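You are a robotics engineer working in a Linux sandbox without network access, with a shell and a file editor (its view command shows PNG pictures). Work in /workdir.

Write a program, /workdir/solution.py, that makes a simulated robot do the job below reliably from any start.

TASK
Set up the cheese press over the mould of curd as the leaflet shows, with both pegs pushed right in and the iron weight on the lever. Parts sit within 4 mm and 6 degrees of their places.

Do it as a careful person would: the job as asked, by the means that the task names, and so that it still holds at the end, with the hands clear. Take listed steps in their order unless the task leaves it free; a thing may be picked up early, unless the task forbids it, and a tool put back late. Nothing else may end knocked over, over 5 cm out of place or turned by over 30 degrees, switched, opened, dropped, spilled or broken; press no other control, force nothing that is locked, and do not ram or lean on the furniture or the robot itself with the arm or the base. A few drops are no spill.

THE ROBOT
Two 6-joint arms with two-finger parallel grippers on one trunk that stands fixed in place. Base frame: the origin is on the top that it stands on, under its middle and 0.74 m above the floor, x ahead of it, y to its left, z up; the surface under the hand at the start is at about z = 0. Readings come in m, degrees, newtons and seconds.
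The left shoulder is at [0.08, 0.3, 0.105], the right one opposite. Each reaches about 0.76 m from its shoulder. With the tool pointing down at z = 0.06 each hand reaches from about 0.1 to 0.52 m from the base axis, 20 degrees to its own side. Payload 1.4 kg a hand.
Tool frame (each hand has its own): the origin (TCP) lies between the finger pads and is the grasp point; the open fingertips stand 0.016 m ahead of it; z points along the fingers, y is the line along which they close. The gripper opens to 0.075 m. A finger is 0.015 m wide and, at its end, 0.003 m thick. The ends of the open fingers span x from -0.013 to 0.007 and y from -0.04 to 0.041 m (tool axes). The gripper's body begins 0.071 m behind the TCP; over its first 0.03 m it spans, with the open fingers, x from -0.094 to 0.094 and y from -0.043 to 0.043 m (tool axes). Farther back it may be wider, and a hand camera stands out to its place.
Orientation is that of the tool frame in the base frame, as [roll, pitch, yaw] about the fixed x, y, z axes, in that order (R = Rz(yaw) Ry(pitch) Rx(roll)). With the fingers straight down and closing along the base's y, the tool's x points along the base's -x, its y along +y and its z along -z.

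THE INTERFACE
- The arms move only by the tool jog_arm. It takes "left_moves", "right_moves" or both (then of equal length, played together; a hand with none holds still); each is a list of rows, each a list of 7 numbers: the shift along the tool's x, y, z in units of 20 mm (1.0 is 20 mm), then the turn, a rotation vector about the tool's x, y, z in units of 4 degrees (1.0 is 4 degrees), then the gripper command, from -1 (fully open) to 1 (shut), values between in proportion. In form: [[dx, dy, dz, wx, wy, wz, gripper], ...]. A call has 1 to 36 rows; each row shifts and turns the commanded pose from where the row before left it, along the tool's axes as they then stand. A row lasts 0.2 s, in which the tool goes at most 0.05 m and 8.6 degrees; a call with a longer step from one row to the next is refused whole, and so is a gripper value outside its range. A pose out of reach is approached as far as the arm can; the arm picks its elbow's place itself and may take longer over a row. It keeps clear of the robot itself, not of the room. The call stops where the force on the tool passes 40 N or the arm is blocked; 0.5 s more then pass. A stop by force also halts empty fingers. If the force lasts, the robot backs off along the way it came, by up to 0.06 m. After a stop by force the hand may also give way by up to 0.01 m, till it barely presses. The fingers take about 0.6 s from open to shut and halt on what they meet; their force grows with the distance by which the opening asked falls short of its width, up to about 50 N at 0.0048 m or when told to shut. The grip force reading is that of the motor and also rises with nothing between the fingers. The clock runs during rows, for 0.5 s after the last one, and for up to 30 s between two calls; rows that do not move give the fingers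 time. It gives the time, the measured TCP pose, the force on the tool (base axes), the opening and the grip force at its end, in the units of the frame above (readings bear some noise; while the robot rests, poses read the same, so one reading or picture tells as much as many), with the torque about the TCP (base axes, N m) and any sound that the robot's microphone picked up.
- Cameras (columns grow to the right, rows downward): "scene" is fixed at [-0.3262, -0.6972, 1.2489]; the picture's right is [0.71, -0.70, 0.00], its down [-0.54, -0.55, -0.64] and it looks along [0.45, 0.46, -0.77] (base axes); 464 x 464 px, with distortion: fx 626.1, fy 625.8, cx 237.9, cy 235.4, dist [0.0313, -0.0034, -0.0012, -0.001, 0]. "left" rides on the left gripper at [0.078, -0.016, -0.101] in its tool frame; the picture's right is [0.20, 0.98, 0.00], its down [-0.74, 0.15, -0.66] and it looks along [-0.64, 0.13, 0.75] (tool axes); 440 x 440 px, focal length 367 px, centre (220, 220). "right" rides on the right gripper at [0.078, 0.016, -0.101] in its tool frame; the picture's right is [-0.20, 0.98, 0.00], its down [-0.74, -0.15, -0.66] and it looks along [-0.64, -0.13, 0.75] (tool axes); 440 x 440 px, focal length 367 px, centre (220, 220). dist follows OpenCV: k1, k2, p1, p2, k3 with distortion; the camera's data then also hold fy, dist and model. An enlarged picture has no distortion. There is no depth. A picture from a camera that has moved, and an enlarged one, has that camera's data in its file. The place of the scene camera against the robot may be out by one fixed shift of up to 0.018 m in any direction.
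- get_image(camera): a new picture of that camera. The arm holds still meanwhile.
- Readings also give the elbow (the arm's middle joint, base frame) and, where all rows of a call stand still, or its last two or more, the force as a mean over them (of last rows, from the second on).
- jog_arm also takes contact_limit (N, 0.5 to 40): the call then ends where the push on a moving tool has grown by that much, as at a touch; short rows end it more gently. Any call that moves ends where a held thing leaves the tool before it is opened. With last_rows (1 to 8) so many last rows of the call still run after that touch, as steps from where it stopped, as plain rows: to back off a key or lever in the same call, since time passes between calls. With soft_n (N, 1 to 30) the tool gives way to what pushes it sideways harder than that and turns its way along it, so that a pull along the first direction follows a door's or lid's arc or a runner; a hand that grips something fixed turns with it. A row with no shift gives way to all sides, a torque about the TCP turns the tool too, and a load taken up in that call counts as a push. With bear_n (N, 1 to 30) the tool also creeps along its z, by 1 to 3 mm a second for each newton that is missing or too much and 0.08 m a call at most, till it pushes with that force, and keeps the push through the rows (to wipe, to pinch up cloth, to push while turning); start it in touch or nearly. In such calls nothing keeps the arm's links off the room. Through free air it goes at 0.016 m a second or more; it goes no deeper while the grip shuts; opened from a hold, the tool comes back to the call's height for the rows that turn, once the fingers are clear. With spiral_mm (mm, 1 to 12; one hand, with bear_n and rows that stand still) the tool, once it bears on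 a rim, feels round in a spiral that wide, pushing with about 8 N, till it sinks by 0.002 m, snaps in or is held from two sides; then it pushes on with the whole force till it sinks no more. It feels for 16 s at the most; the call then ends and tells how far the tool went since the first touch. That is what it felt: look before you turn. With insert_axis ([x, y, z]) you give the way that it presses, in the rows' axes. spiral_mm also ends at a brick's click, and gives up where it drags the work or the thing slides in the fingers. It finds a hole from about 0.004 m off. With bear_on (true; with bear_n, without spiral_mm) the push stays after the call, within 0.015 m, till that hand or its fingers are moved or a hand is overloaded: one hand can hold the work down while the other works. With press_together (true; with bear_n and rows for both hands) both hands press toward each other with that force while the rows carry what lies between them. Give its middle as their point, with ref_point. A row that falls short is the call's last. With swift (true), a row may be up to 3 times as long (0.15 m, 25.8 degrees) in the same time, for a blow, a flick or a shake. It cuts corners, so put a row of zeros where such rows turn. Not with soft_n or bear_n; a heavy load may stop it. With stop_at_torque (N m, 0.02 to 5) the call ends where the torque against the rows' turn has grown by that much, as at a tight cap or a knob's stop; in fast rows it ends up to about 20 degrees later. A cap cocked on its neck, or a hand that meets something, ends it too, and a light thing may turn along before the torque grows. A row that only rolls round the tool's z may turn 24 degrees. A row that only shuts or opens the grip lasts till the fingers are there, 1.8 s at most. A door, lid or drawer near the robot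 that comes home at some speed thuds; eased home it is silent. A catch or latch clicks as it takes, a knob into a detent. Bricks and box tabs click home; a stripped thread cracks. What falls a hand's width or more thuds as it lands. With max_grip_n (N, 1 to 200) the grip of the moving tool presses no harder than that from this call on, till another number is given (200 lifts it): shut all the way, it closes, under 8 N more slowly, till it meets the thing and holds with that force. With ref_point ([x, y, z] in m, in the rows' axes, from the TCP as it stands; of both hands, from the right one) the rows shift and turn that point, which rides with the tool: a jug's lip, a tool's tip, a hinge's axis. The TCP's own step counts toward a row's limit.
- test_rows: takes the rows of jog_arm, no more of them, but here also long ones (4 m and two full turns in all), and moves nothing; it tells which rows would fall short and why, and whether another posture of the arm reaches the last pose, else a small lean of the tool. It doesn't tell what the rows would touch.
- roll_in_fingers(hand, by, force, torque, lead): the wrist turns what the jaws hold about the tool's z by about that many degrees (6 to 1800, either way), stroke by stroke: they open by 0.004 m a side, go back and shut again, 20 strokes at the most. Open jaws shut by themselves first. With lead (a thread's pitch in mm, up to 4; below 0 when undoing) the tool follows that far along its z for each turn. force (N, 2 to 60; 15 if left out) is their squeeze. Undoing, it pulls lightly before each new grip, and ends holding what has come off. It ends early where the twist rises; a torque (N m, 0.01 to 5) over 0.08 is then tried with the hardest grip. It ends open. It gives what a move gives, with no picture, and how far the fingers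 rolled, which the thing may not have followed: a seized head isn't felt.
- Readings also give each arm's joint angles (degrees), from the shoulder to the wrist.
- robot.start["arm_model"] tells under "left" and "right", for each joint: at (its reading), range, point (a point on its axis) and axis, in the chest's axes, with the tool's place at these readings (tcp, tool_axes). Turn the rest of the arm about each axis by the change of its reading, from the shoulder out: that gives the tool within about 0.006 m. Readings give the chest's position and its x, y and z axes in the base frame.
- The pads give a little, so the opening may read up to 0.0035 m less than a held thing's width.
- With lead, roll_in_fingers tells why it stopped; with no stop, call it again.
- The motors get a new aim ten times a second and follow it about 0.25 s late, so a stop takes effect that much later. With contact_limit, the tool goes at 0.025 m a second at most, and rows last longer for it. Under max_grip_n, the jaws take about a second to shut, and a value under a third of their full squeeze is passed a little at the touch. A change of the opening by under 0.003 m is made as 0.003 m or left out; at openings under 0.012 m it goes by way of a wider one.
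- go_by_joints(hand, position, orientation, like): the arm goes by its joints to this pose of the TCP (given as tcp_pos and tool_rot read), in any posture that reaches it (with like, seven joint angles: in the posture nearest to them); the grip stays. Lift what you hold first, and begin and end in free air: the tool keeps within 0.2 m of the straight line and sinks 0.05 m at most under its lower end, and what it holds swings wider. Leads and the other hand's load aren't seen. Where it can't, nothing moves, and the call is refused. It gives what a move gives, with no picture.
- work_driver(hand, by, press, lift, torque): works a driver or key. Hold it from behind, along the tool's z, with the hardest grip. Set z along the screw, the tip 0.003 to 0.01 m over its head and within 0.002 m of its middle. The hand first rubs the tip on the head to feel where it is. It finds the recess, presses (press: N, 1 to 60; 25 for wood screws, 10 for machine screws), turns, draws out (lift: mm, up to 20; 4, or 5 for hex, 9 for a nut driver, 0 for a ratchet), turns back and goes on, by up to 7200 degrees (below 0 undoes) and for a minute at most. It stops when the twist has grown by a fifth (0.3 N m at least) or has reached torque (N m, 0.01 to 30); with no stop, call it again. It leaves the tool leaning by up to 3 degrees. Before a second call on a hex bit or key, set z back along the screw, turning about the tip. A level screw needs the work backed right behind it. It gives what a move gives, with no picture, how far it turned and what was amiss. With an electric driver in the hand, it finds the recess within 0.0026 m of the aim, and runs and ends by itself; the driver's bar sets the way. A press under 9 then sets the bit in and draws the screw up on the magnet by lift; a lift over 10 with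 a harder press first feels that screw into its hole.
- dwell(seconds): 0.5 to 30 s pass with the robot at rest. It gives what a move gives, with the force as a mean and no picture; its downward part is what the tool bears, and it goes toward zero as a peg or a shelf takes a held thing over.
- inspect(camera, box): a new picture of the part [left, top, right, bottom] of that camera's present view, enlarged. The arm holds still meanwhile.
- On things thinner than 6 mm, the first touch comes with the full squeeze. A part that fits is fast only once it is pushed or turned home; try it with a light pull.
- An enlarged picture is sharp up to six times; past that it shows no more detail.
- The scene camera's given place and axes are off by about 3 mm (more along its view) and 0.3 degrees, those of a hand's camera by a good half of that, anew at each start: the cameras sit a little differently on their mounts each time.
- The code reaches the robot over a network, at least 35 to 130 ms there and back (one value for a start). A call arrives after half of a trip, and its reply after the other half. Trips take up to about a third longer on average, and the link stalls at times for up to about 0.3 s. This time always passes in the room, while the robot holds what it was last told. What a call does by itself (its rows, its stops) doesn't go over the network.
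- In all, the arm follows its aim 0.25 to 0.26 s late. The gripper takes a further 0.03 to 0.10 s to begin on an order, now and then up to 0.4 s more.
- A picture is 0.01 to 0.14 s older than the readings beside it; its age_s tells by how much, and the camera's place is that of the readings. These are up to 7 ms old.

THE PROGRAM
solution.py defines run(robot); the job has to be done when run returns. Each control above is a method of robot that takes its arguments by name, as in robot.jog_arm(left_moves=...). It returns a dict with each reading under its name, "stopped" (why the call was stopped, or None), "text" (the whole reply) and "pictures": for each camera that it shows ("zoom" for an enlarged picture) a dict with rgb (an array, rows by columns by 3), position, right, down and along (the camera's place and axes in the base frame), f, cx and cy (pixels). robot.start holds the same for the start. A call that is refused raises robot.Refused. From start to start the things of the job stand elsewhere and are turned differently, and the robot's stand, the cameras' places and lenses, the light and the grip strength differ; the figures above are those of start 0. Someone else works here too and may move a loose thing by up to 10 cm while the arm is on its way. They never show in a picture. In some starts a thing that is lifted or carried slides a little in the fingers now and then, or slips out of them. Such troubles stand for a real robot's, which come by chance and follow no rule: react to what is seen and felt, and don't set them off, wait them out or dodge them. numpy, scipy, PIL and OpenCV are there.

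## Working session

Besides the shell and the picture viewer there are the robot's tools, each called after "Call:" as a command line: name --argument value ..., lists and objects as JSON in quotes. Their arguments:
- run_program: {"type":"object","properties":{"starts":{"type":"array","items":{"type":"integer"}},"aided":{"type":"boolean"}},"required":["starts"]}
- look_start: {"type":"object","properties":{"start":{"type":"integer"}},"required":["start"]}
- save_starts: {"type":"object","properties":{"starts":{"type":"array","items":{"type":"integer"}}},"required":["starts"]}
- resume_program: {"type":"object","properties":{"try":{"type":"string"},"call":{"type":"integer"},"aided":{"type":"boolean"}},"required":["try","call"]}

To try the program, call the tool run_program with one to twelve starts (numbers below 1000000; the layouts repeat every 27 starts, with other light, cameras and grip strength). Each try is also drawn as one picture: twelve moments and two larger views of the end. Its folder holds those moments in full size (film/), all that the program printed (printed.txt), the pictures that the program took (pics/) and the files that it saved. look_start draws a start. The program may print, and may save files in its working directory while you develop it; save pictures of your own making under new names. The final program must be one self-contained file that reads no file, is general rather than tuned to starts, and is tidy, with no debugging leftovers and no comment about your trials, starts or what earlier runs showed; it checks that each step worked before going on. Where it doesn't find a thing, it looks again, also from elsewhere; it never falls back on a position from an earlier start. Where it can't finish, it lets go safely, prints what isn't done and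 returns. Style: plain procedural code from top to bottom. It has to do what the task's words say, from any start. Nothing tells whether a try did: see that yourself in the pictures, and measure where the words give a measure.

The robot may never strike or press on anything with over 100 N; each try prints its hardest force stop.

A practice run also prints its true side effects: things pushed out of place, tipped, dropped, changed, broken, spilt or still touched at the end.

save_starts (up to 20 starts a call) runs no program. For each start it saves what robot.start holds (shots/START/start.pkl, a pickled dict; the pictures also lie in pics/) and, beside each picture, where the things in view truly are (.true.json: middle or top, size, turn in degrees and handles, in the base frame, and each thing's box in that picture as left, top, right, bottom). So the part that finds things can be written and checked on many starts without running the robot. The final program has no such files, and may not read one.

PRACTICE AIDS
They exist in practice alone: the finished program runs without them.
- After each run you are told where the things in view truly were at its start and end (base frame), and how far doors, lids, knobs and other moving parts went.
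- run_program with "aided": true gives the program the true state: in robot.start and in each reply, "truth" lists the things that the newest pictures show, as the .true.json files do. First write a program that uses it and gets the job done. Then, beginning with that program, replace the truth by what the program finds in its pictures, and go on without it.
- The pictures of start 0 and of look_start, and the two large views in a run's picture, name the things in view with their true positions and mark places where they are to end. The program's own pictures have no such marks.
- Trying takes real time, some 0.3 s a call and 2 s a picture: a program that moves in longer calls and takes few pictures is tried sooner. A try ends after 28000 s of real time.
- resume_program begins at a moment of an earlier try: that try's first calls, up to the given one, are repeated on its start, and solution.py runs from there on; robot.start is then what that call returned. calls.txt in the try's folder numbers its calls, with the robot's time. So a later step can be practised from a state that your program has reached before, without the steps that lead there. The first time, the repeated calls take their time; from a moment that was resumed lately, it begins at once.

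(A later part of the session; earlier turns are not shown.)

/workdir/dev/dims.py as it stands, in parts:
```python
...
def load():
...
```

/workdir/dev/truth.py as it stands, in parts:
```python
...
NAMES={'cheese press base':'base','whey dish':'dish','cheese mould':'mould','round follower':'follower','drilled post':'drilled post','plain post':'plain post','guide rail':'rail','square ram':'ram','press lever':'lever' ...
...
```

```bash
cd /workdir; cat src/p3_paths.py src/p4_fitting.py
```

```text
# ---------------------------------------------------------------- keeping clear

def row_of_balls(a, b, count):
    return np.linspace(a, b, count) * MM


FINGER_BALLS = np.array([(0, 1.5, 12, 4), (2, 3, 2, 5), (-9, 3, 1, 5), (1, 4, -10, 6),
                         (-12, 4, -11, 7), (-23, 4, -13, 6), (-1, 6, -24, 8), (-18, 6, -25, 9),
                         (-36, 6, -27, 8), (-4, 10, -42, 12), (-28, 10, -42, 12),
                         (-52, 10, -44, 12), (-4, 11, -60, 13), (-30, 11, -60, 13),
                         (-58, 11, -58, 13), (-82, 11, -58, 14)]) * MM
LINK_BALLS = {1: row_of_balls((0, 0, 40, 45), (0, 0, 264, 50), 6),
              2: row_of_balls((-55, 0, 10, 45), (-60, 0, 245, 42), 7),
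              3: np.array([(-40, 0, 35, 42), (-62, 0, 74, 40), (0, 0, 45, 38)]) * MM}


def hand_balls(hand, opening):
    """Balls (x, y, z, radius) that fill the gripper, in the tool's frame."""
    finger = FINGER_BALLS + [0, opening / 2, 0, 0]
    body = [(x, y, -70, 15) for x in (-80, -56, -32, -8) for y in (-30, 0, 30)]
    camera = [(85, -17 * SIDE[hand], -109, 20), (-84, 0, -92, 16)]
    return np.vstack([finger, finger * [1, -1, 1, 1], np.array(body + camera) * MM,
                      row_of_balls((-44, 0, -95, 32), (-44, 0, -170, 34), 4),
                      row_of_balls((0, -6 * SIDE[hand], -112, 10),
                                   (60, -14 * SIDE[hand], -112, 10), 4)])


def part_balls(name):
    balls = []
    for solid in SHAPES[name]:
        half = solid["half"]
        radius = min(half.min(), 0.012) if not solid["round"] else min(half.min(), 0.018)
        radius = max(radius, 0.004)
        grid = np.array(list(itertools.product(*[
            np.linspace(-h, h, int(np.ceil(h / radius / 0.9)) + 1)
            for h in np.maximum(half - radius, 0)])))
        if solid["round"] and half[0] > radius:
            reach = np.maximum(np.hypot(grid[:, 0], grid[:, 1]), half[0] - radius)
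            grid[:, :2] *= ((half[0] - radius) / reach)[:, None]
        balls.append(np.c_[grid + solid["middle"], np.full(len(grid), radius)])
    return np.vstack(balls)


def placed(frames, balls):
    centres = balls[:, :3] @ np.swapaxes(frames[..., :3, :3], -1, -2) + frames[..., None, :3, 3]
    return np.concatenate([centres, np.broadcast_to(balls[:, 3:], centres[..., :1].shape)], -1)


def arm_balls(hand, q):
    frames = links(hand, q)
    return np.concatenate([placed(frames[k], LINK_BALLS[k]) for k in LINK_BALLS], -2)


TRUNK_BALLS = np.vstack([row_of_balls((0, 0, 30, 60), (-150, 0, 520, 40), 9),
                         row_of_balls((-150, 0, 580, 40), (-100, 0, 800, 80), 4)]
                        + [row_of_balls((60, y, 20, 52), (70, y, 105, 52), 3) for y in (-300, 300)])


def obstacles(things):
    """Boxes and upright cylinders round the solids of the (name, pose) pairs."""
    frames, halves, rounds = [], [], []
    for name, T in things:
        for solid in OUTLINES.get(name, SHAPES[name]):
            frames.append(inverse(T @ shift(*solid["middle"]))[:3])
            halves.append(solid["half"])
            rounds.append(solid["round"])
    return np.array(frames).reshape(-1, 3, 4), np.array(halves).reshape(-1, 3), np.array(rounds, bool)


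def room_to_things(balls, boxes):
    """The least distance from each set of balls to the obstacles, up to 0.1 m."""
    frames, halves, rounds = boxes
    least = np.full(len(balls), 0.1)
    low = (balls[..., :3] - balls[..., 3:]).min(1)
    high = (balls[..., :3] + balls[..., 3:]).max(1)
    for frame, half, is_round in zip(frames, halves, rounds):
        middle, extent = -frame[:, :3].T @ frame[:, 3], abs(frame[:, :3].T) @ half
        apart = np.maximum(low - middle - extent, middle - extent - high).max(1)
        near = apart < np.minimum(least, 0.06)
        if near.any():
            p = abs(balls[near, :, :3] @ frame[:, :3].T + frame[:, 3])
            if is_round:
                p[..., 0], p[..., 1] = np.hypot(p[..., 0], p[..., 1]), 0
            p = np.maximum(p - half, 0)
            distance = np.sqrt(np.einsum("ijk,ijk->ij", p, p)) - balls[near, :, 3]
            least[near] = np.minimum(least[near], distance.min(1))
    return least


def room_between(a, b):
    """The least distance between two sets of balls."""
    square = ((a[..., :3] ** 2).sum(-1)[..., None] + (b[..., :3] ** 2).sum(-1)[..., None, :]
              - 2 * a[..., :3] @ np.swapaxes(b[..., :3], -1, -2))
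    return (np.sqrt(abs(square)) - a[..., 3:] - b[..., None, :, 3]).min((-1, -2))


def room(space, q):
    """The free distance round the arm, its hand and its load, for many postures."""
    hand = space["hand"]
    q = np.nan_to_num(q)
    arm = arm_balls(hand, q)
    moving = placed(space["true pose"](q), space["balls"])
    robot = np.minimum.reduce([room_between(moving, space["robot"]),
                               room_between(arm[:, 2:], space["robot"]),
                               room_between(moving, arm[:, :9]) + 0.01]) - 0.01
    floor = (moving[..., 2] - moving[..., 3]).min(1) + space["floor slack"]
    wall = WALL - (moving[..., 0] + moving[..., 3]).max(1)
    arm_floor = (arm[:, 2:, 2] - arm[:, 2:, 3]).min(1)
    return np.minimum.reduce([room_to_things(moving, space["boxes"]), robot, floor, wall, arm_floor,
                              room_to_things(arm, space["boxes"]) - 0.005])


WALL = 0.73
LEVERS = np.array([0.5, 0.5, 0.4, 0.3, 0.25, 0.15])


def fine_steps(a, b, step):
    count = int(np.linalg.norm((b - a) * LEVERS) / step) + 2
    return np.linspace(a, b, count)


def find_path(space, start, goal, rng, wanted=0.03):
    """A list of postures from start to goal that keeps clear, or None."""
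    ends = np.array([start, goal])
    at_ends = room(space, ends)

    def passable(a, b):
        q = fine_steps(a, b, 0.018)
        away = np.linalg.norm((q[:, None] - ends) * LEVERS, axis=2)
        need = np.minimum(wanted, (at_ends - 0.002 + 0.2 * away).min(1))
        T = tool_pose(space["hand"], q)
        good = abs(np.nan_to_num(joints_for(space["hand"], T), nan=9) - q).max(1) < 0.01
        if space["upright"] is not None:
            good &= (T[:, :3, :3] @ space["upright"])[:, 2] > np.cos(space["lean"])
        return good.all() and (room(space, q) >= need).all()

    path = [start, goal] if passable(start, goal) else None
    trees = [[(start, None)], [(goal, None)]]
    for attempt in range(0 if path else 600):
        if attempt % 3 == 2:
            sample = rng.uniform(LOW, HIGH) * [0.7, 0.8, 1, 1, 1, 1]
        else:
            tree = trees[rng.integers(2)]
            q = tree[rng.integers(len(tree))][0]
            sample = q + rng.uniform(0, 1) * (ends[rng.integers(2)] - q) + rng.normal(0, 0.25, 6)
            T = shift(z=rng.uniform(0, 0.2)) @ tool_pose(space["hand"], sample)
            sample[1] -= 0.3
            sample = np.where(np.isnan(joints_for(space["hand"], T)).any(), sample,
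                              joints_for(space["hand"], T))
        sample = np.clip(sample, LOW + 0.06, HIGH - 0.06)
        if room(space, sample[None])[0] < wanted / 2:
            continue
        joined = []
        for tree in trees:
            nodes = np.array([node for node, _ in tree])
            for k in np.argsort(np.linalg.norm((nodes - sample) * LEVERS, axis=1))[:2]:
                if passable(nodes[k], sample):
                    tree.append((sample, tree[k]))
                    joined.append(tree[-1])
                    break
        if len(joined) == 2:
            halves = [[], []]
            for half, node in zip(halves, joined):
                while node:
                    half.append(node[0])
                    node = node[1]
            path = halves[0][::-1] + halves[1][1:]
            break
    for _ in range(15 if path and len(path) > 2 else 0):
        i, j = sorted(rng.choice(len(path) - 1, 2, replace=False))
        a, b = (path[k] + rng.uniform() * (path[k + 1] - path[k]) for k in (i, j))
        if passable(a, b):
            path = path[:i + 1] + [a, b] + path[j + 1:]
    return path


OUTLINES = {"leaflet": [box(0, 0, 53 * k, 53 * k + 53, 420, 193 - 38 * k) for k in range(5)]}
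# ---------------------------------------------------------------- fitting shapes to pictures

WARMTH = {"wood": 2, "dark": 2, "pale": 2, "brass": 3, "red": 2, "blue": -2}
LIGHTNESS = {"white": 1, "paper": 1, "iron": -1, "table": 0}


def all_edges(solids):
    """Rows of (start, end, normal, normal), and which of them belong to holes."""
    cuts = {id(cut): cut for solid in solids for cut in solid["cuts"]}
    edges = [solid["edges"] for solid in solids] + [cut["edges"] for cut in cuts.values()]
    hollow = np.repeat(np.arange(len(edges)) >= len(solids), [len(e) for e in edges])
    return np.vstack(edges), hollow


def make_view(picture):
    rgb = picture["rgb"].astype(np.float32)
    log = np.log(cv2.GaussianBlur(rgb, (0, 0), 0.8) + 12)
    return {"rgb": cv2.GaussianBlur(rgb, (0, 0), 0.6), "f": picture["f"], "size": len(rgb),
            "centre": np.array([picture["cx"], picture["cy"]]) - 0.5, "maps": {},
            "tones": np.dstack([log.mean(2), log[..., 0] - log[..., 2], log[..., 0] - log[..., 1]])}


def pixels(view, points):
    return points[..., :2] / np.maximum(points[..., 2:], 1e-3) * view["f"] + view["centre"]


def rays_through(view, uv):
    return np.c_[(uv - view["centre"]) / view["f"], np.ones(len(uv))]


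def in_frame(view, uv, border=3):
    return ((uv > border) & (uv < view["size"] - 1 - border)).all(-1)


def cast(scenery, rays):
    """Depth, stuff and name of what each ray from the camera meets first."""
    depth = np.full(len(rays), 9.0)
    stuff = np.full(len(rays), "", object)
    owner = np.full(len(rays), "", object)
    ways = unit(rays)
    for name, solids, T in scenery:
        back = inverse(T)
        for solid in solids:
            middle = apply(T, solid["middle"])
            aside = middle @ middle - np.maximum(ways @ middle, 0) ** 2
            near = np.flatnonzero(aside < solid["half"] @ solid["half"])
            if len(near):
                t = first_hit(solid, back[:3, 3], rays[near] @ T[:3, :3])
                hit = t < depth[near]
                depth[near[hit]], stuff[near[hit]], owner[near[hit]] = t[hit], solid["stuff"], name
    return depth, stuff, owner


def edge_marks(view, name, T, others, count, anywhere=False):
    """Points on the edges of a part that the camera can see, with the contrast due there."""
    edges, hollow = EDGES[name]
    sight = inverse(T)[:3, 3] - edges[:, :2].mean(1)
    facing = np.einsum("ijk,ik->ij", edges[:, 2:], sight) > 0
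    sharp = (edges[:, 2] * edges[:, 3]).sum(1) < 0.9
    use = np.where(hollow, sharp, (facing[:, 0] != facing[:, 1]) | (sharp & facing[:, 0]))
    ends = apply(T, edges[:, :2])
    use &= ends[..., 2].max(1) > 0.03
    length = use * view["f"] / np.maximum(ends[..., 2].mean(1), 0.05) * np.linalg.norm(
        np.cross(ends[:, 1] - ends[:, 0], unit(ends.mean(1))), axis=1)
    total = np.r_[0, np.cumsum(length)]
    stations = np.arange(0.7, total[-1], 1.5)
    index = np.searchsorted(total, stations) - 1
    share = (stations - total[index]) / length[index]
    X = ends[index, 0] + share[:, None] * (ends[index, 1] - ends[index, 0])
    keep = np.flatnonzero((X[:, 2] > 0.03) & (anywhere | in_frame(view, pixels(view, X))))
    keep = keep[::len(keep) // (2 * count) + 1]
    index, share, X = index[keep], share[keep], X[keep]
    uv = pixels(view, X)
    tangent = unit(pixels(view, X + 1e-4 * unit(ends[index, 1] - ends[index, 0])) - uv)
    normal = tangent[:, ::-1] * [1, -1]
    rays = rays_through(view, np.vstack([uv - normal, uv, uv + normal]))
    depth, stuff, owner = (a.reshape(3, -1) for a in cast(others + [(name, SHAPES[name], T)], rays))
    bend = abs(X[:, 2] / depth[0] + X[:, 2] / depth[2] - 2) * view["f"]
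    mine = owner[::2] == name
    seen = (depth[1] > X[:, 2] - 0.001) & mine.any(0) & (bend > 0.05)
    seen &= (mine | (depth[::2] > X[:, 2] - 0.004)).all(0)
    warm = np.array([WARMTH.get(b, 0) - WARMTH.get(a, 0) for a, b in stuff[::2].T])
    light = np.array([LIGHTNESS.get(b, np.nan) - LIGHTNESS.get(a, np.nan) for a, b in stuff[::2].T])
    kind = np.where(abs(warm) > 1, 1, np.where(abs(light) > 0, 2, 0))
    flip = np.where(kind == 1, warm < 0, (kind == 2) & (light < 0))
    marks = {"X": X, "normal": np.where(flip[:, None], -normal, normal), "kind": kind,
             "outline": mine[0] != mine[1], "index": index, "share": share}
    return {key: value[seen] for key, value in marks.items()}


def edge_maps(view, blur):
    """Edge directions as complex pictures: any edge, toward warm, toward light."""
    if 0 not in view["maps"]:
        tones = view["tones"]
        g = (cv2.Sobel(tones, -1, 1, 0) + 1j * cv2.Sobel(tones, -1, 0, 1)) / 8
        power = abs(g[..., 0]) ** 2 + 0.5 * abs(g[..., 1]) ** 2
        maps = [(g[..., 0] ** 2 + 0.5 * g[..., 1] ** 2) / (power + 0.035 ** 2),
                g[..., 1] / np.hypot(abs(g[..., 1]), 0.07),
                g[..., 0] / np.hypot(abs(g[..., 0]), 0.07)]
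        view["maps"][0] = np.array(maps, np.complex64)
    if blur not in view["maps"]:
        maps = view["maps"][0].view(np.float32).reshape(3, view["size"], -1, 2)
        maps = np.array([cv2.GaussianBlur(m, (0, 0), blur) for m in maps]).view(np.complex64)[..., 0]
        maps *= np.hypot(1, 0.7 * blur)
        maps[:, [0, -1]] = maps[:, :, [0, -1]] = 0
        view["maps"][blur] = maps
    return view["maps"][blur]


def edge_support(view, marks, uv, blur):
    """How well the picture's edges agree with marks that fall at uv (sets, marks, 2)."""
    way = marks["normal"] @ [1, -1j]
    way = np.where(marks["kind"] == 0, way ** 2 * np.where(marks["outline"], 1, 0.6), way)
    u, v = np.moveaxis(np.clip(uv + 0.5, 0, view["size"] - 1).astype(int), -1, 0)
    return np.minimum((edge_maps(view, blur)[marks["kind"], v, u] * way).real, 1).mean(-1)


def pixel_motion(view, T, X):
    """How the pixels of points X move with a small twist of the part at T."""
    local = apply(inverse(T), X)
    motion = np.concatenate([np.broadcast_to(np.eye(3), (len(X), 3, 3)),
                             np.cross(np.eye(3), local[:, None])], 1) @ T[:3, :3].T
    slope = X[:, None, :2] / X[:, None, 2:]
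    return (motion[..., :2] - slope * motion[..., 2:]) * view["f"] / X[:, None, 2:]


def coarse_twists(view, marks, T, root, rng):
    """The likeliest twists (in units of root's columns) that lay the marks on edges."""
    motion = np.einsum("nik,ij->jnk", pixel_motion(view, T, marks["X"]), root).reshape(6, -1)
    basis, reach, _ = np.linalg.svd(motion, full_matrices=False)
    reach = reach / np.sqrt(len(marks["X"]))
    uv = pixels(view, marks["X"])
    blurs = [b for b in (12, 8, 5, 3, 2, 1.2) if b < max(reach[0] / 2.5, 1.3)][-5:]
    z = rng.normal(size=(2500 if len(blurs) > 1 else 500, 6)) * np.where(reach > blurs[0] / 2, 1.3, 0)
    z[0] = 0
    for step, blur in enumerate(np.repeat(blurs, 2)):
        moved = uv + (z @ basis.T @ motion).reshape(len(z), -1, 2)
        score = edge_support(view, marks, moved, blur) - 0.006 * (z ** 2).sum(1)
        order = np.argsort(-score)[:40]
        best = z[order]
        jitter = np.minimum(0.6, (0.8 if step % 2 else 1.2) * blur / np.maximum(reach, 1e-6))
        z = np.vstack([best, best[(rng.random(600) ** 2 * 40).astype(int)]
                       + rng.normal(size=(600, 6)) * jitter * rng.random((600, 1))])
    apart = np.linalg.norm((best - best[0]) * reach, axis=1) > 3
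    return np.vstack([best[:1], best[apart][:1]]) @ basis.T


def edge_offsets(view, marks, span):
    """The offsets and strengths of the picture's edges across each mark."""
    steps = np.arange(-span - 2, span + 2.1, 0.5)
    normal = marks["normal"][:, None, None]
    uv = (pixels(view, marks["X"])[:, None, None] + steps[:, None, None] * normal
          + np.array([-1.3, 0, 1.3])[:, None] * normal[..., ::-1] * [1, -1]).astype(np.float32)
    rgb, tones = (cv2.remap(view[key], uv.reshape(len(uv), -1, 2), None, cv2.INTER_CUBIC,
                            borderMode=cv2.BORDER_REPLICATE).reshape(len(uv), -1, 3, 3).mean(2)
                  for key in ("rgb", "tones"))
    slope = np.linalg.norm(rgb[:, 2:] - rgb[:, :-2], axis=2)
    before, here, after = slope[:, 2:-4], slope[:, 3:-3], slope[:, 4:-2]
    peak = (here >= before) & (here > after)
    offset = steps[4:-4] + 0.25 * (after - before) / np.maximum(2 * here - before - after, 1e-6)
    step = tones[:, 7:-1] - tones[:, 1:-7]
    plain = np.hypot(step[..., 0], 0.7 * step[..., 1])
    kind = marks["kind"][:, None]
    size = np.where(kind == 1, np.maximum(step[..., 1] + 0.25 * abs(step[..., 0]), 0),
                    np.where(kind == 2, np.maximum(step[..., 0], 0), plain))
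    strength = size ** 2 / (size ** 2 + np.where(kind == 0, 0.09, 0.16) ** 2)
    return np.where(peak, offset, 0), strength * peak


def settle(view, name, prior, root, z, others):
    """Refines a twist from the prior pose till the part's edges lie on the picture's."""
    for span, widths in ((5, (2.5, 1.8, 1.3)), (3, (1.2, 0.9, 0.8))):
        T = prior @ from_twist(root @ z)
        marks = edge_marks(view, name, T, others, 260)
        if len(marks["X"]) < 12:
            return None
        offset, strength = edge_offsets(view, marks, span)
        rows = np.einsum("nik,nk->ni", pixel_motion(view, T, marks["X"]), marks["normal"])
        A, start = rows @ root, z
        noise = np.hypot(0.35, 0.00015 * view["f"] / marks["X"][:, 2])
        noise *= np.sqrt(max(len(A) / 25, 1))
        for width in np.repeat(widths, 2):
            miss = offset - (A @ (z - start))[:, None]
            match = strength / (1 + (miss / width) ** 2) ** 2
            found = offset[np.arange(len(A)), match.argmax(1)]
            match = match.max(1)
            weight = match * np.where(marks["outline"], 1, 0.7) / noise ** 2
            z = np.linalg.solve(A.T * weight @ A + np.eye(6), A.T * weight @ (found + A @ start))
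    worth = np.where(marks["outline"], 1, 0.4)
    return {"pose": prior @ from_twist(root @ z), "surprise": np.linalg.norm(z),
            "quality": match @ worth / worth.sum(), "count": match.sum(),
            "marks": marks, "found": found, "weight": weight, "about": T, "match": match,  # DEV
            "rows": rows * np.sqrt(weight)[:, None],
            "values": (found + A @ start) * np.sqrt(weight)}


def fit_part(view, name, prior, spread, others, rng):
    """Fits a part near its prior pose in the camera's frame; None if too little shows."""
    values, vectors = np.linalg.eigh(spread)
    root = vectors * np.sqrt(np.maximum(values, 1e-14))
    marks = edge_marks(view, name, prior, others, 110)
    if len(marks["X"]) < 12:
        return None
    fits = [settle(view, name, prior, root, z, others)
            for z in coarse_twists(view, marks, prior, root, rng)]
    return max((f for f in fits if f), key=lambda f: f["quality"] - 0.004 * f["surprise"] ** 2,
               default=None)


def finger_solids(opening):
    levels = [(-61, -96, 24), (-47, -96, 24), (-38, -62, 19), (-15, -33, 9), (17, -6, 4)]
    rings = [[(x, -0.5, z), (8, -0.5, z), (8, y, z), (x, y, z)] for z, x, y in levels]
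    return [loft(rings[k:k + 2], "robot", at=shift(y=side * opening / 2 + min(side, 0) * 0.0)
                 @ np.eye(4)) if side > 0 else
            loft([[(x, -y, z) for x, y, z in ring[::-1]] for ring in rings[k:k + 2]], "robot",
                 at=shift(y=-opening / 2))
            for side in (1, -1) for k in range(4)]


HAND_SOLIDS = [box(-43, 0, -84, -56, 106, 126, "robot"), box(-44, 0, -200, -84, 64, 64, "robot")]
LINK_SOLIDS = {0: [box(10, 0, -105, 45, 100, 90, "robot")], 1: [box(0, 0, 0, 305, 85, 95, "robot")],
               2: [box(-55, 0, -35, 285, 85, 85, "robot")], 3: [box(-30, 0, -30, 112, 140, 85, "robot")]}
STALK = [box(45, 0, -128, -94, 120, 60, "robot")]
TRUNK = [box(0, 0, 0, 110, 110, 110, "robot"),
         box(0, 0, 60, 590, 60, 60, "robot", at=spin(1, -0.29)),
         box(-120, 0, 540, 800, 170, 150, "robot")]
TABLE = [box(330, 0, -30, -0.3, 900, 2000, "table")]
EDGES = {name: all_edges(solids) for name, solids in SHAPES.items()}
```

```bash
cd /workdir; cat dev/dims.py dev/devlib.py dev/truth.py tools/build.py tools/montage.py solution.py; python3 -c "
import pickle
d=pickle.load(open('dev/d2.pkl','rb'));print({k:round(float(v),1) for k,v in d.items()})"
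```

```text
import sys;sys.path.insert(0,'/workdir/dev');sys.path.insert(0,'/workdir/tools')
import core
from truth import *
import devlib as dl,pickle,glob,time,os
from montage import montage
np.set_printoptions(precision=2,suppress=True,linewidth=160)
def cam_pose(p): return pose(Rotation.from_matrix(np.stack([p['right'],p['down'],p['along']],1)).as_matrix(),p['position'])
def robot_scenery(r,own=None,C=None,mounts=None):
    S=[('trunk',TRUNK,np.eye(4)),('table',TABLE,np.eye(4))]
    for h in HANDS:
        F=links(h,dl.read_q(r,h));T=F[-1] if h!=own else C@inverse(mounts[h])
        S+=[('robot',LINK_SOLIDS[k],F[k]) for k in LINK_SOLIDS if h!=own]
        S.append(('robot',HAND_SOLIDS+finger_solids(r[h+'_grip_width'])+(STALK if h!=own else []),T))
    return S
def scenery(P,name,C,r,own=None,mounts=None):
    return [(n,s,inverse(C)@T) for n,s,T in robot_scenery(r,own,C,mounts)+[(n,core.SHAPES[n],T) for n,T in P.items() if n!=name]]
def draw(p,name,T,others,fit=None,k=2):
    v=make_view(p);im=cv2.resize((255*(p['rgb']/255.)**0.75).astype(np.uint8),None,fx=k,fy=k,interpolation=cv2.INTER_CUBIC)
    m=edge_marks(v,name,T,others,600)
    if len(m['X']):
        o,s=edge_offsets(v,m,3);good=(s/(1+(o/.8)**2)**2).max(1)
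        for u,g in zip(pixels(v,m['X']),good):
            cv2.circle(im,tuple(int(x) for x in (u+.5)*k),1,(0,255,0) if g>.4 else (255,0,255),-1)
    return im
def set_dims(d):
    core.SHAPES.update(make_shapes(d));core.EDGES.update({n:all_edges(s) for n,s in core.SHAPES.items()})
def load():
    items=[]
    for f in sorted(glob.glob('/workdir/runs/006_start*/zooms.pkl')):
        T,out=pickle.load(open(f,'rb'));s=f.split('start')[1].split('/')[0];r=pickle.load(open(f'/workdir/shots/{s}/start.pkl','rb'))
        P=true_poses(list(T.values()))
        for n,p in out:
            n=NAMES[n]
            for m in {'short peg':['peg block','short peg','long peg'],'ram':['rack','ram'],'lever':['lever','cradle']}.get(n,[n]):
                items.append(dict(name=m,p=p,P=P,r=r,own=None,tag='s'+s,M=None))
    for s in (22,):
        st,out=pickle.load(open(f'/workdir/runs/008_start{s}/survey.pkl','rb'));P=true_poses(st['truth']);M={h:dl.mount(st,h) for h in HANDS}
        if 'short peg' not in P: P['short peg']=shift(-0.0,-0.06,0)@P['long peg']
        for i,(n,h,r,q,p,z) in enumerate(out):
            for m in {'peg block':['peg block','short peg','long peg'],'lever':['lever','cradle']}.get(n,[n]):
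                items.append(dict(name=m,p=z or p,full=p,P=P,r=r,own=h,tag=f'h{i}',M=M))
    return items
def prior(it):
    C=cam_pose(it['p']);T=it['P'][it['name']]
    A=adjoint(inverse(T)@C@(inverse(it['M'][it['own']]) if it['own'] else np.eye(4)))
    S=A@np.diag(np.r_[[.006]*3,[2.5*DEG]*3]**2 if it['own'] else np.r_[[.01]*3,[.3*DEG]*3]**2)@A.T+np.diag(np.r_[[.002]*3,[.5*DEG]*3]**2)
    return inverse(C)@T,S
def others_for(it,T):
    C=it['P'][it['name']]@inverse(T)
    return scenery(it['P'],it['name'],C,it['r'],it['own'],it['M'])
def fit_dims(d,groups,keys,items,sched=(2.5,2.5,1.8,1.2,1.2,.8,.5,.4,.3,.3),minq=.25):
    rng=np.random.default_rng(0);its=[]
    for it in items:
        if it['name'] not in groups: continue
        it['v']=make_view(it['p']);T,S=prior(it)
        if it['own']:
            f=fit_part(make_view(it['full']),it['name'],T,S,others_for(it,T),rng)
            if f is None: continue
            T=f['pose'];S=np.linalg.inv(np.linalg.inv(S)+f['rows'].T@f['rows']/30)
        f=fit_part(it['v'],it['name'],T,S,others_for(it,T),rng)
        if f is None or f['quality']<minq or f['count']<25: continue
        it['T']=f['pose'];its.append(it)
    d=dict(d);d0=dict(d)
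    for wmm in sched:
        set_dims(d);E0={n:core.EDGES[n][0] for n in groups};dE={n:[] for n in groups}
        for k in keys:
            s=make_shapes({**d,k:d[k]+.05})
            for n in groups: dE[n].append((all_edges(s[n])[0]-E0[n])[:,:2]/.05)
        H=np.eye(len(keys))/25;g=np.array([d0[k]-d[k] for k in keys])/25;back=[]
        for it in its:
            n=it['name'];v=it['v'];T=it['T'];m=edge_marks(v,n,T,others_for(it,T),700)
            if len(m['X'])<20: continue
            ppm=v['f']/m['X'][:,2]*MM;w=np.maximum(wmm*ppm,.7)[:,None]
            o,s=edge_offsets(v,m,int(min(20,2*w.max()+2)));match=s/(1+(o/w)**2)**2;r=o[np.arange(len(o)),match.argmax(1)];W=match.max(1);it['q']=W.mean()
            W=W/(.5**2+(.2*ppm)**2)/8
            A=np.einsum('nik,nk->ni',pixel_motion(v,T,m['X']),m['normal'])
            De=np.array(dE[n])[:,m['index']];dx=De[:,:,0]+m['share'][None,:,None]*(De[:,:,1]-De[:,:,0])
            B=np.einsum('knj,nj->nk',dx,A[:,:3])
            T0,S=prior(it);Si=np.linalg.inv(S);e=to_twist(inverse(T)@T0)
            Haa=A.T*W@A+Si;Hab=A.T*W@B;ga=A.T*W@r+Si@e;K=np.linalg.solve(Haa,np.c_[Hab,ga])
            H+=B.T*W@B-Hab.T@K[:,:-1];g+=B.T*W@r-Hab.T@K[:,-1];back.append((it,K))
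        x=np.linalg.solve(H,g)*1.3
        for k,v_ in zip(keys,x): d[k]+=v_
        for it,K in back: it['T']=it['T']@from_twist(K[:,-1]-K[:,:-1]@x)
    set_dims(d);sd=np.sqrt(np.diag(np.linalg.inv(H)))
    print(groups,len(its),'q',np.round(np.median([i['q'] for i in its]),2),' '.join(f'{k}={d[k]:.2f}({s:.2f})' for k,s in zip(keys,sd)))
    return d,its
def show(its,n=6,cols=3,size=620):
    its=[its[i] for i in np.unique(np.linspace(0,len(its)-1,n).astype(int))]
    return [(draw(it['p'],it['name'],it['T'],others_for(it,it['T'])),f"{it['tag']} {it['q']:.2f}") for it in its]
import pickle,json
from kin import *
np.set_printoptions(precision=2,suppress=True,linewidth=160)
class Arm:
    def __init__(s,robot,h):
        s.robot=robot;s.h=h;s.cmd=read_pose(robot.start,h);s.r=robot.start;s.g=-1
    def play(s,rows,**k):
        for i in range(0,len(rows),36):
            s.r=s.robot.jog_arm(**{s.h+'_moves':rows[i:i+36]},**k)
            if s.r['stopped']: print('STOP',s.r['stopped']);break
        return s.r
    def line(s,T,**k):
        rows=rows_between(s.cmd,T,s.g,k.pop('step',0.04));s.cmd=T.copy();return s.play(rows,**k)
    def joints(s,*qs):
        rows=[];q0=ik(s.h,s.cmd)
        for q in qs:
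            n=int(np.degrees(abs(q-q0).max())/3)+1
            P=[fk(s.h,q0+(q-q0)*(i+1)/n) for i in range(n)]
            i=0
            while i<n:
                j=i
                while j+1<n and len(rows_between(s.cmd,P[j+1],0))==1: j+=1
                rows+=rows_between(s.cmd,P[j],s.g);s.cmd=P[j];i=j+1
            q0=q
        return s.play(rows)
def mount(r,h):
    p=r['pictures'][h]
    return inv(read_pose(r,h))@pose(Rot.from_matrix(np.stack([p['right'],p['down'],p['along']],1)).as_matrix(),p['position'])
def proj(p,X):
    c=(np.asarray(X)-p['position'])@np.stack([p['right'],p['down'],p['along']],1)
    return c[...,:2]/c[...,2:]*p['f']+[p['cx'],p['cy']],c[...,2]
def box_at(p,X,size):
    u,z=proj(p,X);n=p['rgb'].shape[0];s=min(n,max(n/6,size*p['f']/z))
    l=int(np.clip(u[0]-s/2,0,n-s));t=int(np.clip(u[1]-s/2,0,n-s));s=int(np.ceil(s))
    return [l,t,min(n,l+s),min(n,t+s)]
from core import *
NAMES={'cheese press base':'base','whey dish':'dish','cheese mould':'mould','round follower':'follower','drilled post':'drilled post','plain post':'plain post','guide rail':'rail','square ram':'ram','press lever':'lever','iron weight':'weight','long peg':'long peg','short peg':'short peg','leaflet':'leaflet'}
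def bbox(n):
    C=np.vstack([s['corners'] for s in SHAPES[n]]);return (C.min(0)+C.max(0))/2
def true_poses(things,fixtures=True):
    P={}
    for t in things:
        n=NAMES.get(t['name'])
        if not n: continue
        R=spin(2,t['yaw']*DEG)
        if 'peg' in n: R=R@spin(0,-t['tilt']*DEG)
        elif t['tilt']>45: R=R@spin(1,t['tilt']*DEG)
        P[n]=shift(*t['centre'])@R@shift(*-bbox(n))
        if t['foot_top_z'][0]==0 and t['tilt']==0: P[n][2,3]=0
    if fixtures:
        c=None
        for t in things:
            if t['name']=='square ram': c=np.array(t['centre'])
        if c is None:
            for t in things:
                if t['name']=='short peg': c=np.array(t['centre'])+[.147,-.09,0]
        if c is not None:
            Z=spin(2,-np.pi/2)
            P['rack']=shift(c[0],c[1]+D['kx']*MM,0)@Z
            P['peg block']=shift(c[0]-.111,c[1]+.12,0)@Z
            P['cradle']=shift(c[0]+.03,c[1]+.4,0)@Z
    return P
import sys,glob,re
def build(files,final=False):
    s='\n\n'.join(open(f).read() for f in files)
    if final:
        s=re.sub(r'[ ]*#DEV\{.*?#DEV\}\n','',s,flags=re.S)
        s=''.join(l for l in s.splitlines(True) if '# DEV' not in l)
        s=re.sub(r'\n{4,}','\n\n\n',s).rstrip()+'\n'
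    return s
if __name__=='__main__':
    parts=sorted(glob.glob('/workdir/src/p*.py'))
    open('/workdir/dev/core.py','w').write(build(parts))
    if 'final' in sys.argv: open('/workdir/solution.py','w').write(build(parts,True))
    elif 'dev' in sys.argv: open('/workdir/solution.py','w').write(build(parts))
import sys
from PIL import Image, ImageDraw
def montage(files,out,cols,size=None,labels=None):
    ims=[Image.open(f).convert('RGB') if isinstance(f,str) else Image.fromarray(f) for f in files]
    if size: ims=[i.resize((size,int(size*i.size[1]/i.size[0])),Image.LANCZOS) for i in ims]
    w=max(i.size[0] for i in ims);h=max(i.size[1] for i in ims)
    rows=(len(ims)+cols-1)//cols
    M=Image.new('RGB',(w*cols,h*rows))
    d=ImageDraw.Draw(M)
    for k,i in enumerate(ims):
        M.paste(i,((k%cols)*w,(k//cols)*h))
        l=labels[k] if labels else (files[k][-32:] if isinstance(files[k],str) else str(k))
        d.text(((k%cols)*w+2,(k//cols)*h+2),l,fill=(255,255,0))
    M.save(out)
if __name__=='__main__':
    montage(sys.argv[4:],sys.argv[1],int(sys.argv[2]),int(sys.argv[3]) or None)
import sys
sys.path.insert(0,'/workdir/dev')
from truth import *
import devlib as dl, pickle, time
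def run(robot):
    P=true_poses(robot.start['truth']);print(list(P))
    A={h:dl.Arm(robot,h) for h in HANDS};M={h:dl.mount(robot.start,h) for h in HANDS}
    Q={h:dl.read_q(robot.start,h) for h in HANDS};rng=np.random.default_rng(0)
    boxes=obstacles(P.items());out=[]
    def space(h):
        o=HANDS[h=='left']
        return {'hand':h,'true pose':lambda q:tool_pose(h,q),'balls':hand_balls(h,OPEN),'boxes':boxes,'floor slack':0,'upright':None,
          'robot':np.vstack([TRUNK_BALLS[np.hypot(TRUNK_BALLS[:,0]-.06,TRUNK_BALLS[:,1]-.3*SIDE[h])>.05],arm_balls(o,Q[o]),placed(tool_pose(o,Q[o]),hand_balls(o,OPEN))])}
    def go(h,q):
        t=time.time();path=find_path(space(h),Q[h],q,rng,0.045)
        if path is None: print('no path');return False
        r=A[h].joints(*path[1:]);Q[h]=q;r=A[h].play([[0,0,0,0,0,0,-1]]*2)
        print(h,len(path),round(time.time()-t,1),np.degrees(q),np.degrees(dl.read_q(r,h)-q));return True
    park={h:np.radians([-20,-35,95,45,90,0]) for h in HANDS}
    for h in HANDS: go(h,park[h])
    def views(h,X,d0,d1,n,wide=False):
        N=6000;d=unit(rng.normal(0,1,(N,3)));d[:,2]=-abs(d[:,2])+0.1;d=unit(d);dist=rng.uniform(d0,d1,N)
        C=np.array([axes(a,b,X-a*s) for a,b,s in zip(d,rng.normal(0,1,(N,3)),dist)])@spin(0,-(0.2 if not wide else 0.25))
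        q=joints_for(h,C@inverse(M[h]));ok=joint_room(q)>0.1;q=q[ok];d=d[ok];dist=dist[ok]
        ok=room(space(h),q)>0.05;q=q[ok];d=d[ok];dist=dist[ok]
        if not len(q): return []
        ok=np.ones(len(q),bool)
        for nm,T in P.items():
            for s in SHAPES[nm]:
                Ti=inverse(T);t=first_hit(s,apply(Ti,X),-d@Ti[:3,:3].T);a,b=crossing(s,apply(Ti,X),-d@Ti[:3,:3].T)
                ok&=~(np.isfinite(t)&(t>0.04)&(t<dist))
        q=q[ok];d=d[ok];dist=dist[ok]
        if not len(q): return []
        F=np.c_[d,q*(0.5 if wide else 0)];sel=[int(np.argmin(dist))]
        while len(sel)<n: sel.append(int(np.argmax(np.linalg.norm(F[:,None]-F[sel],axis=2).min(1))))
        return list(q[sel])
    jobs={22:[('base',(0,0,.03),.3,.5,14,.5),('base',(-.12,0,.04),.2,.3,3,.16),('drilled post',(0,0,.12),.3,.42,3,.3),('drilled post',(0,0,.21),.16,.25,4,.09),('drilled post',(0,0,.02),.16,.28,4,.08),('plain post',(0,0,.12),.3,.42,2,.3),('plain post',(0,0,.21),.16,.25,3,.09),('plain post',(0,0,.02),.16,.28,2,.08),('rail',(0,0,.01),.25,.35,4,.25),('lever',(0,0,.03),.35,.45,3,.38),('lever',(-.135,0,.02),.16,.28,4,.09),('lever',(.135,0,.03),.16,.28,4,.1),('peg block',(0,0,.03),.22,.3,4,.19),('rack',(0,0,.04),.25,.35,3,.24),('ram',(0,0,.07),.16,.25,2,.08),('mould',(0,0,.04),.18,.3,3,.14),('dish',(0,0,.01),.18,.3,3,.15),('follower',(0,0,.02),.18,.3,3,.11),('weight',(0,0,.02),.18,.3,3,.1)]}[22]
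    if P['base'][1,3]<0.2: jobs=[('base',(0,0,.03),.3,.5,22,.5)]
    for h in HANDS:
        for n,x,d0,d1,cnt,size in jobs:
            if n not in P: continue
            X=apply(P[n],x)
            if size<.5 and (h=='left')!=(X[1]>0.1): continue
            for q in views(h,X,d0,d1,cnt,size>=.5):
                if not go(h,q): continue
                p=robot.inspect(camera=h,box=[0,0,440,440])['pictures']['zoom'];z=None
                if size<.3: z=robot.inspect(camera=h,box=dl.box_at(p,X,size*1.15))['pictures']['zoom']
                out.append((n,h,dict(A[h].r),Q[h],p,z))
        go(h,park[h])
    pickle.dump((robot.start,out),open('survey.pkl','wb'))
{'bL': 340.0, 'bW': 111.9, 'bz0': 16.0, 'bz1': 46.0, 'fx': 156.7, 'fL': 23.1, 'fW': 131.1, 'm1': -130.0, 'm2': 19.8, 'mL': 20.0, 'mW': 24.1, 'sx': 40.5, 'sy': 40.4, 'sc': -55.1, 'sd': 7.6, 'sh': 53.0, 'hz': 31.0, 'hd': 8.8, 'tL': 19.8, 'tW': 23.7, 'tz': 29.7, 'tc': 2.5, 'pL': 29.3, 'pW': 35.5, 'pz': 148.4, 'nL': 23.7, 'nW': 29.8, 'sz1': 205.3, 'sz2': 199.0, 'slot': 12.9, 'cz': 234.2, 'ptop': 238.0, 'cL': 19.0, 'cW': 3.6, 'cy': 10.7, 'uz': 223.2, 'lz': 14.3, 'rL': 204.0, 'rW': 48.0, 'rH': 15.5, 'rx': 75.1, 'rhL': 25.1, 'rhW': 31.0, 'rm': 18.9, 'aW': 18.0, 'aH': 86.0, 'ac': 4.0, 'at': 13.0, 'lx0': -157.0, 'lx1': 156.7, 'lW': 12.1, 'lz0': 11.3, 'lz1': 33.0, 'lugL': 11.9, 'lugz': -3.0, 'lhx': -132.2, 'lhz': 22.5, 'px': 139.0, 'pd': 36.2, 'pz1': 36.1, 'spd': 7.8, 'spz': 58.9, 'sptop': 63.1, 'ftL': 10.0, 'ftx': 145.0, 'ftz': 0.0, 'hL': 24.0, 'hD': 18.0, 'shD': 8.0, 'L1': 80.0, 'L2': 38.0, 'tip': 8.0, 'tipD': 2.0, 'dD': 104.0, 'dH': 16.1, 'dI': 96.7, 'dz': 2.0, 'oD': 83.0, 'oH': 71.8, 'oI': 75.5, 'oz': 47.9, 'fD': 73.0, 'fH': 10.8, 'kD': 29.4, 'kH': 33.4, 'wD': 50.0, 'wH': 33.1, 'wI': 13.0, 'kL': 183.0, 'kW': 49.8, 'kZ':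 34.1, 'kx': 66.7, 'kh': 20.1, 'kx1': 2.0, 'kx2': -66.5, 'kh1': 22.6, 'gL': 99.4, 'gW': 89.5, 'gZ': 44.3, 'gx': 30.0, 'cL2': 241.7, 'cW2': 36.5, 'cZ': 3.2, 'cx': 110.7, 'cbL': 20.2, 'cbZ': 26.0, 'cby': 12.7, 'cbW': 10.9, 'eW': 420.0, 'eH': 265.0, 'eD': 193.0}
```

View /workdir/start0/pics/000_scene.png

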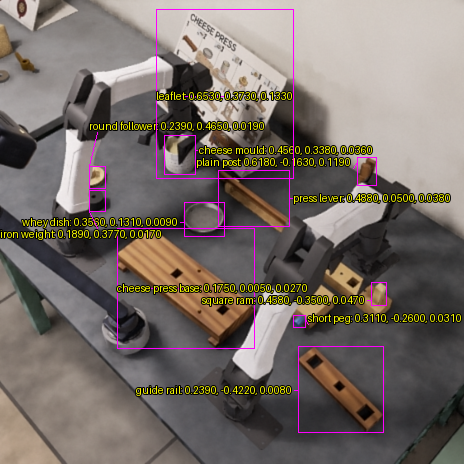

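```bash
cd /workdir; ls runs/00{4,5,7}*/ runs/00{4,5,7}*/pics | head -70; cat > /tmp/l.py <<'E'
import sys;sys.path.insert(0,'/workdir/dev')
from truth import *
import json,glob
for s in range(27):
    T={}
    for f in glob.glob(f'/workdir/shots/{s}/pics/*.true.json'):
        j=json.load(open(f))
        for t in (j if isinstance(j,list) else j['things']): T[t['name']]=t
    o=[]
    for n,k in NAMES.items():
        if k in('leaflet','long peg','short peg'): continue
        t=T.get(n)
        o.append(k[:3]+(':%3d,%4d'%(t['centre'][0]*1000,t['centre'][1]*1000)+(',%4d'%t['yaw'] if k in('base','drilled post','plain post','rail') else '') if t else ':?'))
    print('%2d'%s,' '.join(o))
E
python3 /tmp/l.py
```

```text
runs/004_start10/:
calls.txt
film
film.png
pics
printed.txt
solution.py

runs/004_start10/pics:
000_left.json
000_left.png
000_right.json
000_right.png
000_scene.json
000_scene.png
001_zoom.json
001_zoom.png
002_zoom.json
002_zoom.png
003_zoom.json
003_zoom.png
004_zoom.json
004_zoom.png
005_zoom.json
005_zoom.png

runs/005_start9/:
calls.txt
film
film.png
pics
printed.txt
solution.py

runs/005_start9/pics:
000_left.json
000_left.png
000_right.json
000_right.png
000_scene.json
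000_scene.png
074_left.json
074_left.png
075_scene.json
075_scene.png
076_zoom.json
076_zoom.png
077_zoom.json
077_zoom.png

runs/007_start9/:
calls.txt
film
film.png
hand.pkl
pics
printed.txt
solution.py

runs/007_start9/pics:
000_left.json
000_left.png
000_right.json
000_right.png
000_scene.json
000_scene.png
001_zoom.json
001_zoom.png
002_zoom.json
002_zoom.png
 0 bas:175,   5,  93 dis:356, 131 mou:456, 338 fol:239, 465 dri:? pla:618,-163, -82 rai:239,-422,  85 ram:458,-350 lev:488,  50 wei:189, 377
 1 bas:365, 253, -84 dis:128, 468 mou:338, 518 fol:179, 630 dri:504,-262, 136 pla:547, 251, -22 rai:348,-268,   0 ram:458,-150 lev:488, 250 wei:397, 710
 2 bas:372,-225, -88 dis:200,-146 mou:317,  40 fol:345, 226 dri:555,-734,   8 pla:529,-572,-179 rai:193,-656, 151 ram:458,-650 lev:488,-250 wei:179,  81
 3 bas:264,  42, -54 dis:253, 322 mou:409, 390 fol:197, 514 dri:475,-146, -92 pla:615,-167, -77 rai:230,-466, -53 ram:458,-350 lev:488,  50 wei:359, 493
 4 bas:326,-107, -92 dis:160,-141 mou:375, 154 fol:269, 394 dri:547,-312,   8 pla:554,-440,-170 rai:312,-552, -70 ram:408,-500 lev:438,-100 wei:324, 266
 5 bas:374,-110, -86 dis:189, -16 mou:464, 148 fol:246, 149 dri:206,-195,-152 pla:272,-570, 114 rai:247,-487, 168 ram:458,-500 lev:488,-100 wei:321, 245
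 6 bas:222,-138, -97 dis:152, 125 mou:458,  85 fol:233, 294 dri:578,-560,-113 pla:559,-298, -85 rai:233,-599, 153 ram:458,-550 lev:488,-150 wei:347, 180
 7 bas:244,-109,  -6 dis:201,  87 mou:332, 196 fol:262, 328 dri:173,-124,  43 pla:555,-170,  38 rai:289,-506,  21 ram:458,-450 lev:488, -50 wei:228, 430
 8 bas:368,-206, -88 dis:194,  24 mou:347,  63 fol:249, 239 dri:629,-575, 161 pla:213,-499,  31 rai:279,-706, -97 ram:458,-650 lev:488,-250 wei:474, 246
 9 bas:247,-208, -94 dis:289, 120 mou:397, -42 fol:385, 304 dri:658,-414, -16 pla:612,-571, -12 rai:266,-602,-174 ram:458,-600 lev:488,-200 wei:131, 158
10 bas:313, -81, -69 dis:300, 182 mou:457, 192 fol:180, 230 dri:415,-337,-172 pla:589,-251, -93 rai:217,-613, 147 ram:458,-500 lev:488,-100 wei:475, 308
11 bas:282,-163, 123 dis:249, 126 mou:418,  93 fol:315, 288 dri:645,-305,  21 pla:562,-535,  75 rai:282,-573, 160 ram:458,-550 lev:488,-150 wei:475, 237
12 bas:371, 140, -84 dis:181, 131 mou:255, 402 fol:303, 511 dri:560, 179,  21 pla:597,-213,  55 rai:128, -75, 117 ram:458,-250 lev:488, 150 wei:403, 567
13 bas:378, 238, -90 dis:204, 194 mou:450, 541 fol: 87, 605 dri:606,  98, 177 pla:649,-134, -93 rai:211,-139, -87 ram:458,-150 lev:488, 250 wei:346, 506
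14 bas:314,-283, -92 dis: 57,-121 mou:332,  12 fol:169,   9 dri:171,-232,-134 pla:554,-494,  62 rai:245,-657, -27 ram:408,-650 lev:438,-250 wei:374, 138
15 bas:372,-218, -90 dis:122,-104 mou:408,  18 fol:209, 123 dri:198,-378, 170 pla:544,-517, -27 rai:289,-688,  42 ram:458,-650 lev:488,-250 wei:440, 155
16 bas:360, 149, -94 dis:195, 294 mou:339, 437 fol:136, 468 dri:567,-250, -90 pla:600,  73, -60 rai:148,  24, 133 ram:458,-250 lev:488, 150 wei:443, 566
17 bas:277, 104,  -1 dis:317, 318 mou:456, 525 fol:226, 476 dri:179,   2, -83 pla:175,-131, -20 rai:273,-343, -40 ram:458,-250 lev:488, 150 wei:334, 607
18 bas:372, -57, -92 dis:162, -13 mou:321, 200 fol:175, 220 dri:634,-323,   4 pla:656,-228, -65 rai:249,-554,-168 ram:458,-450 lev:488, -50 wei:331, 419
19 bas:368,  41, -92 dis: 95, 137 mou:420, 318 fol:453, 465 dri:478,-427, 123 pla:613, -22,-115 rai:267,-376, -41 ram:458,-350 lev:488,  50 wei:318, 403
20 bas:351, -38, -89 dis: 85, 131 mou:442, 222 fol:245, 241 dri:401,-561, -56 pla:543,-265,-162 rai:223,-505,  80 ram:458,-450 lev:488, -50 wei:492, 329
21 bas:317, -71,  87 dis:206, 261 mou:448, 195 fol:344, 423 dri:171,-467, -13 pla:125,-200,-175 rai:314,-550,-163 ram:458,-450 lev:556,-159 wei:434, 307
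22 bas:304, 287, -91 dis:114, 445 mou:450, 491 fol:105, 619 dri:226,  42, -50 pla:577,  34,  58 rai:169,-110, 142 ram:458,-150 lev:488, 250 wei:477, 614
23 bas:353,-210, -85 dis:216,  70 mou:467,  70 fol:334, 240 dri:589,-333,  29 pla:201,-603, 110 rai:146,-438,  90 ram:458,-650 lev:488,-250 wei:?
24 bas:303,-195,  59 dis:161, 102 mou:451, 171 fol:227, 282 dri:355,-648, -98 pla:551,-267, -92 rai:164,-586,-110 ram:? lev:488,-150 wei:340, 191
25 bas:372,-178, -94 dis:165, -83 mou:370,  79 fol:143, 113 dri:349,-660,-110 pla:163,-329,-109 rai:151,-477,-168 ram:458,-550 lev:488,-150 wei:449, 216
26 bas:346,-173, -81 dis:135,  35 mou:381,  76 fol:290, 225 dri:623,-208, -36 pla:548,-571, 171 rai:162,-595, 134 ram:458,-550 lev:488,-150 wei:408, 256
```

```bash
cd /workdir; python3 tools/montage.py v/a.png 3 600 runs/004_start10/pics/00[1-5]_zoom.png runs/005_start9/pics/077_zoom.png
```

```text
(no output)
```

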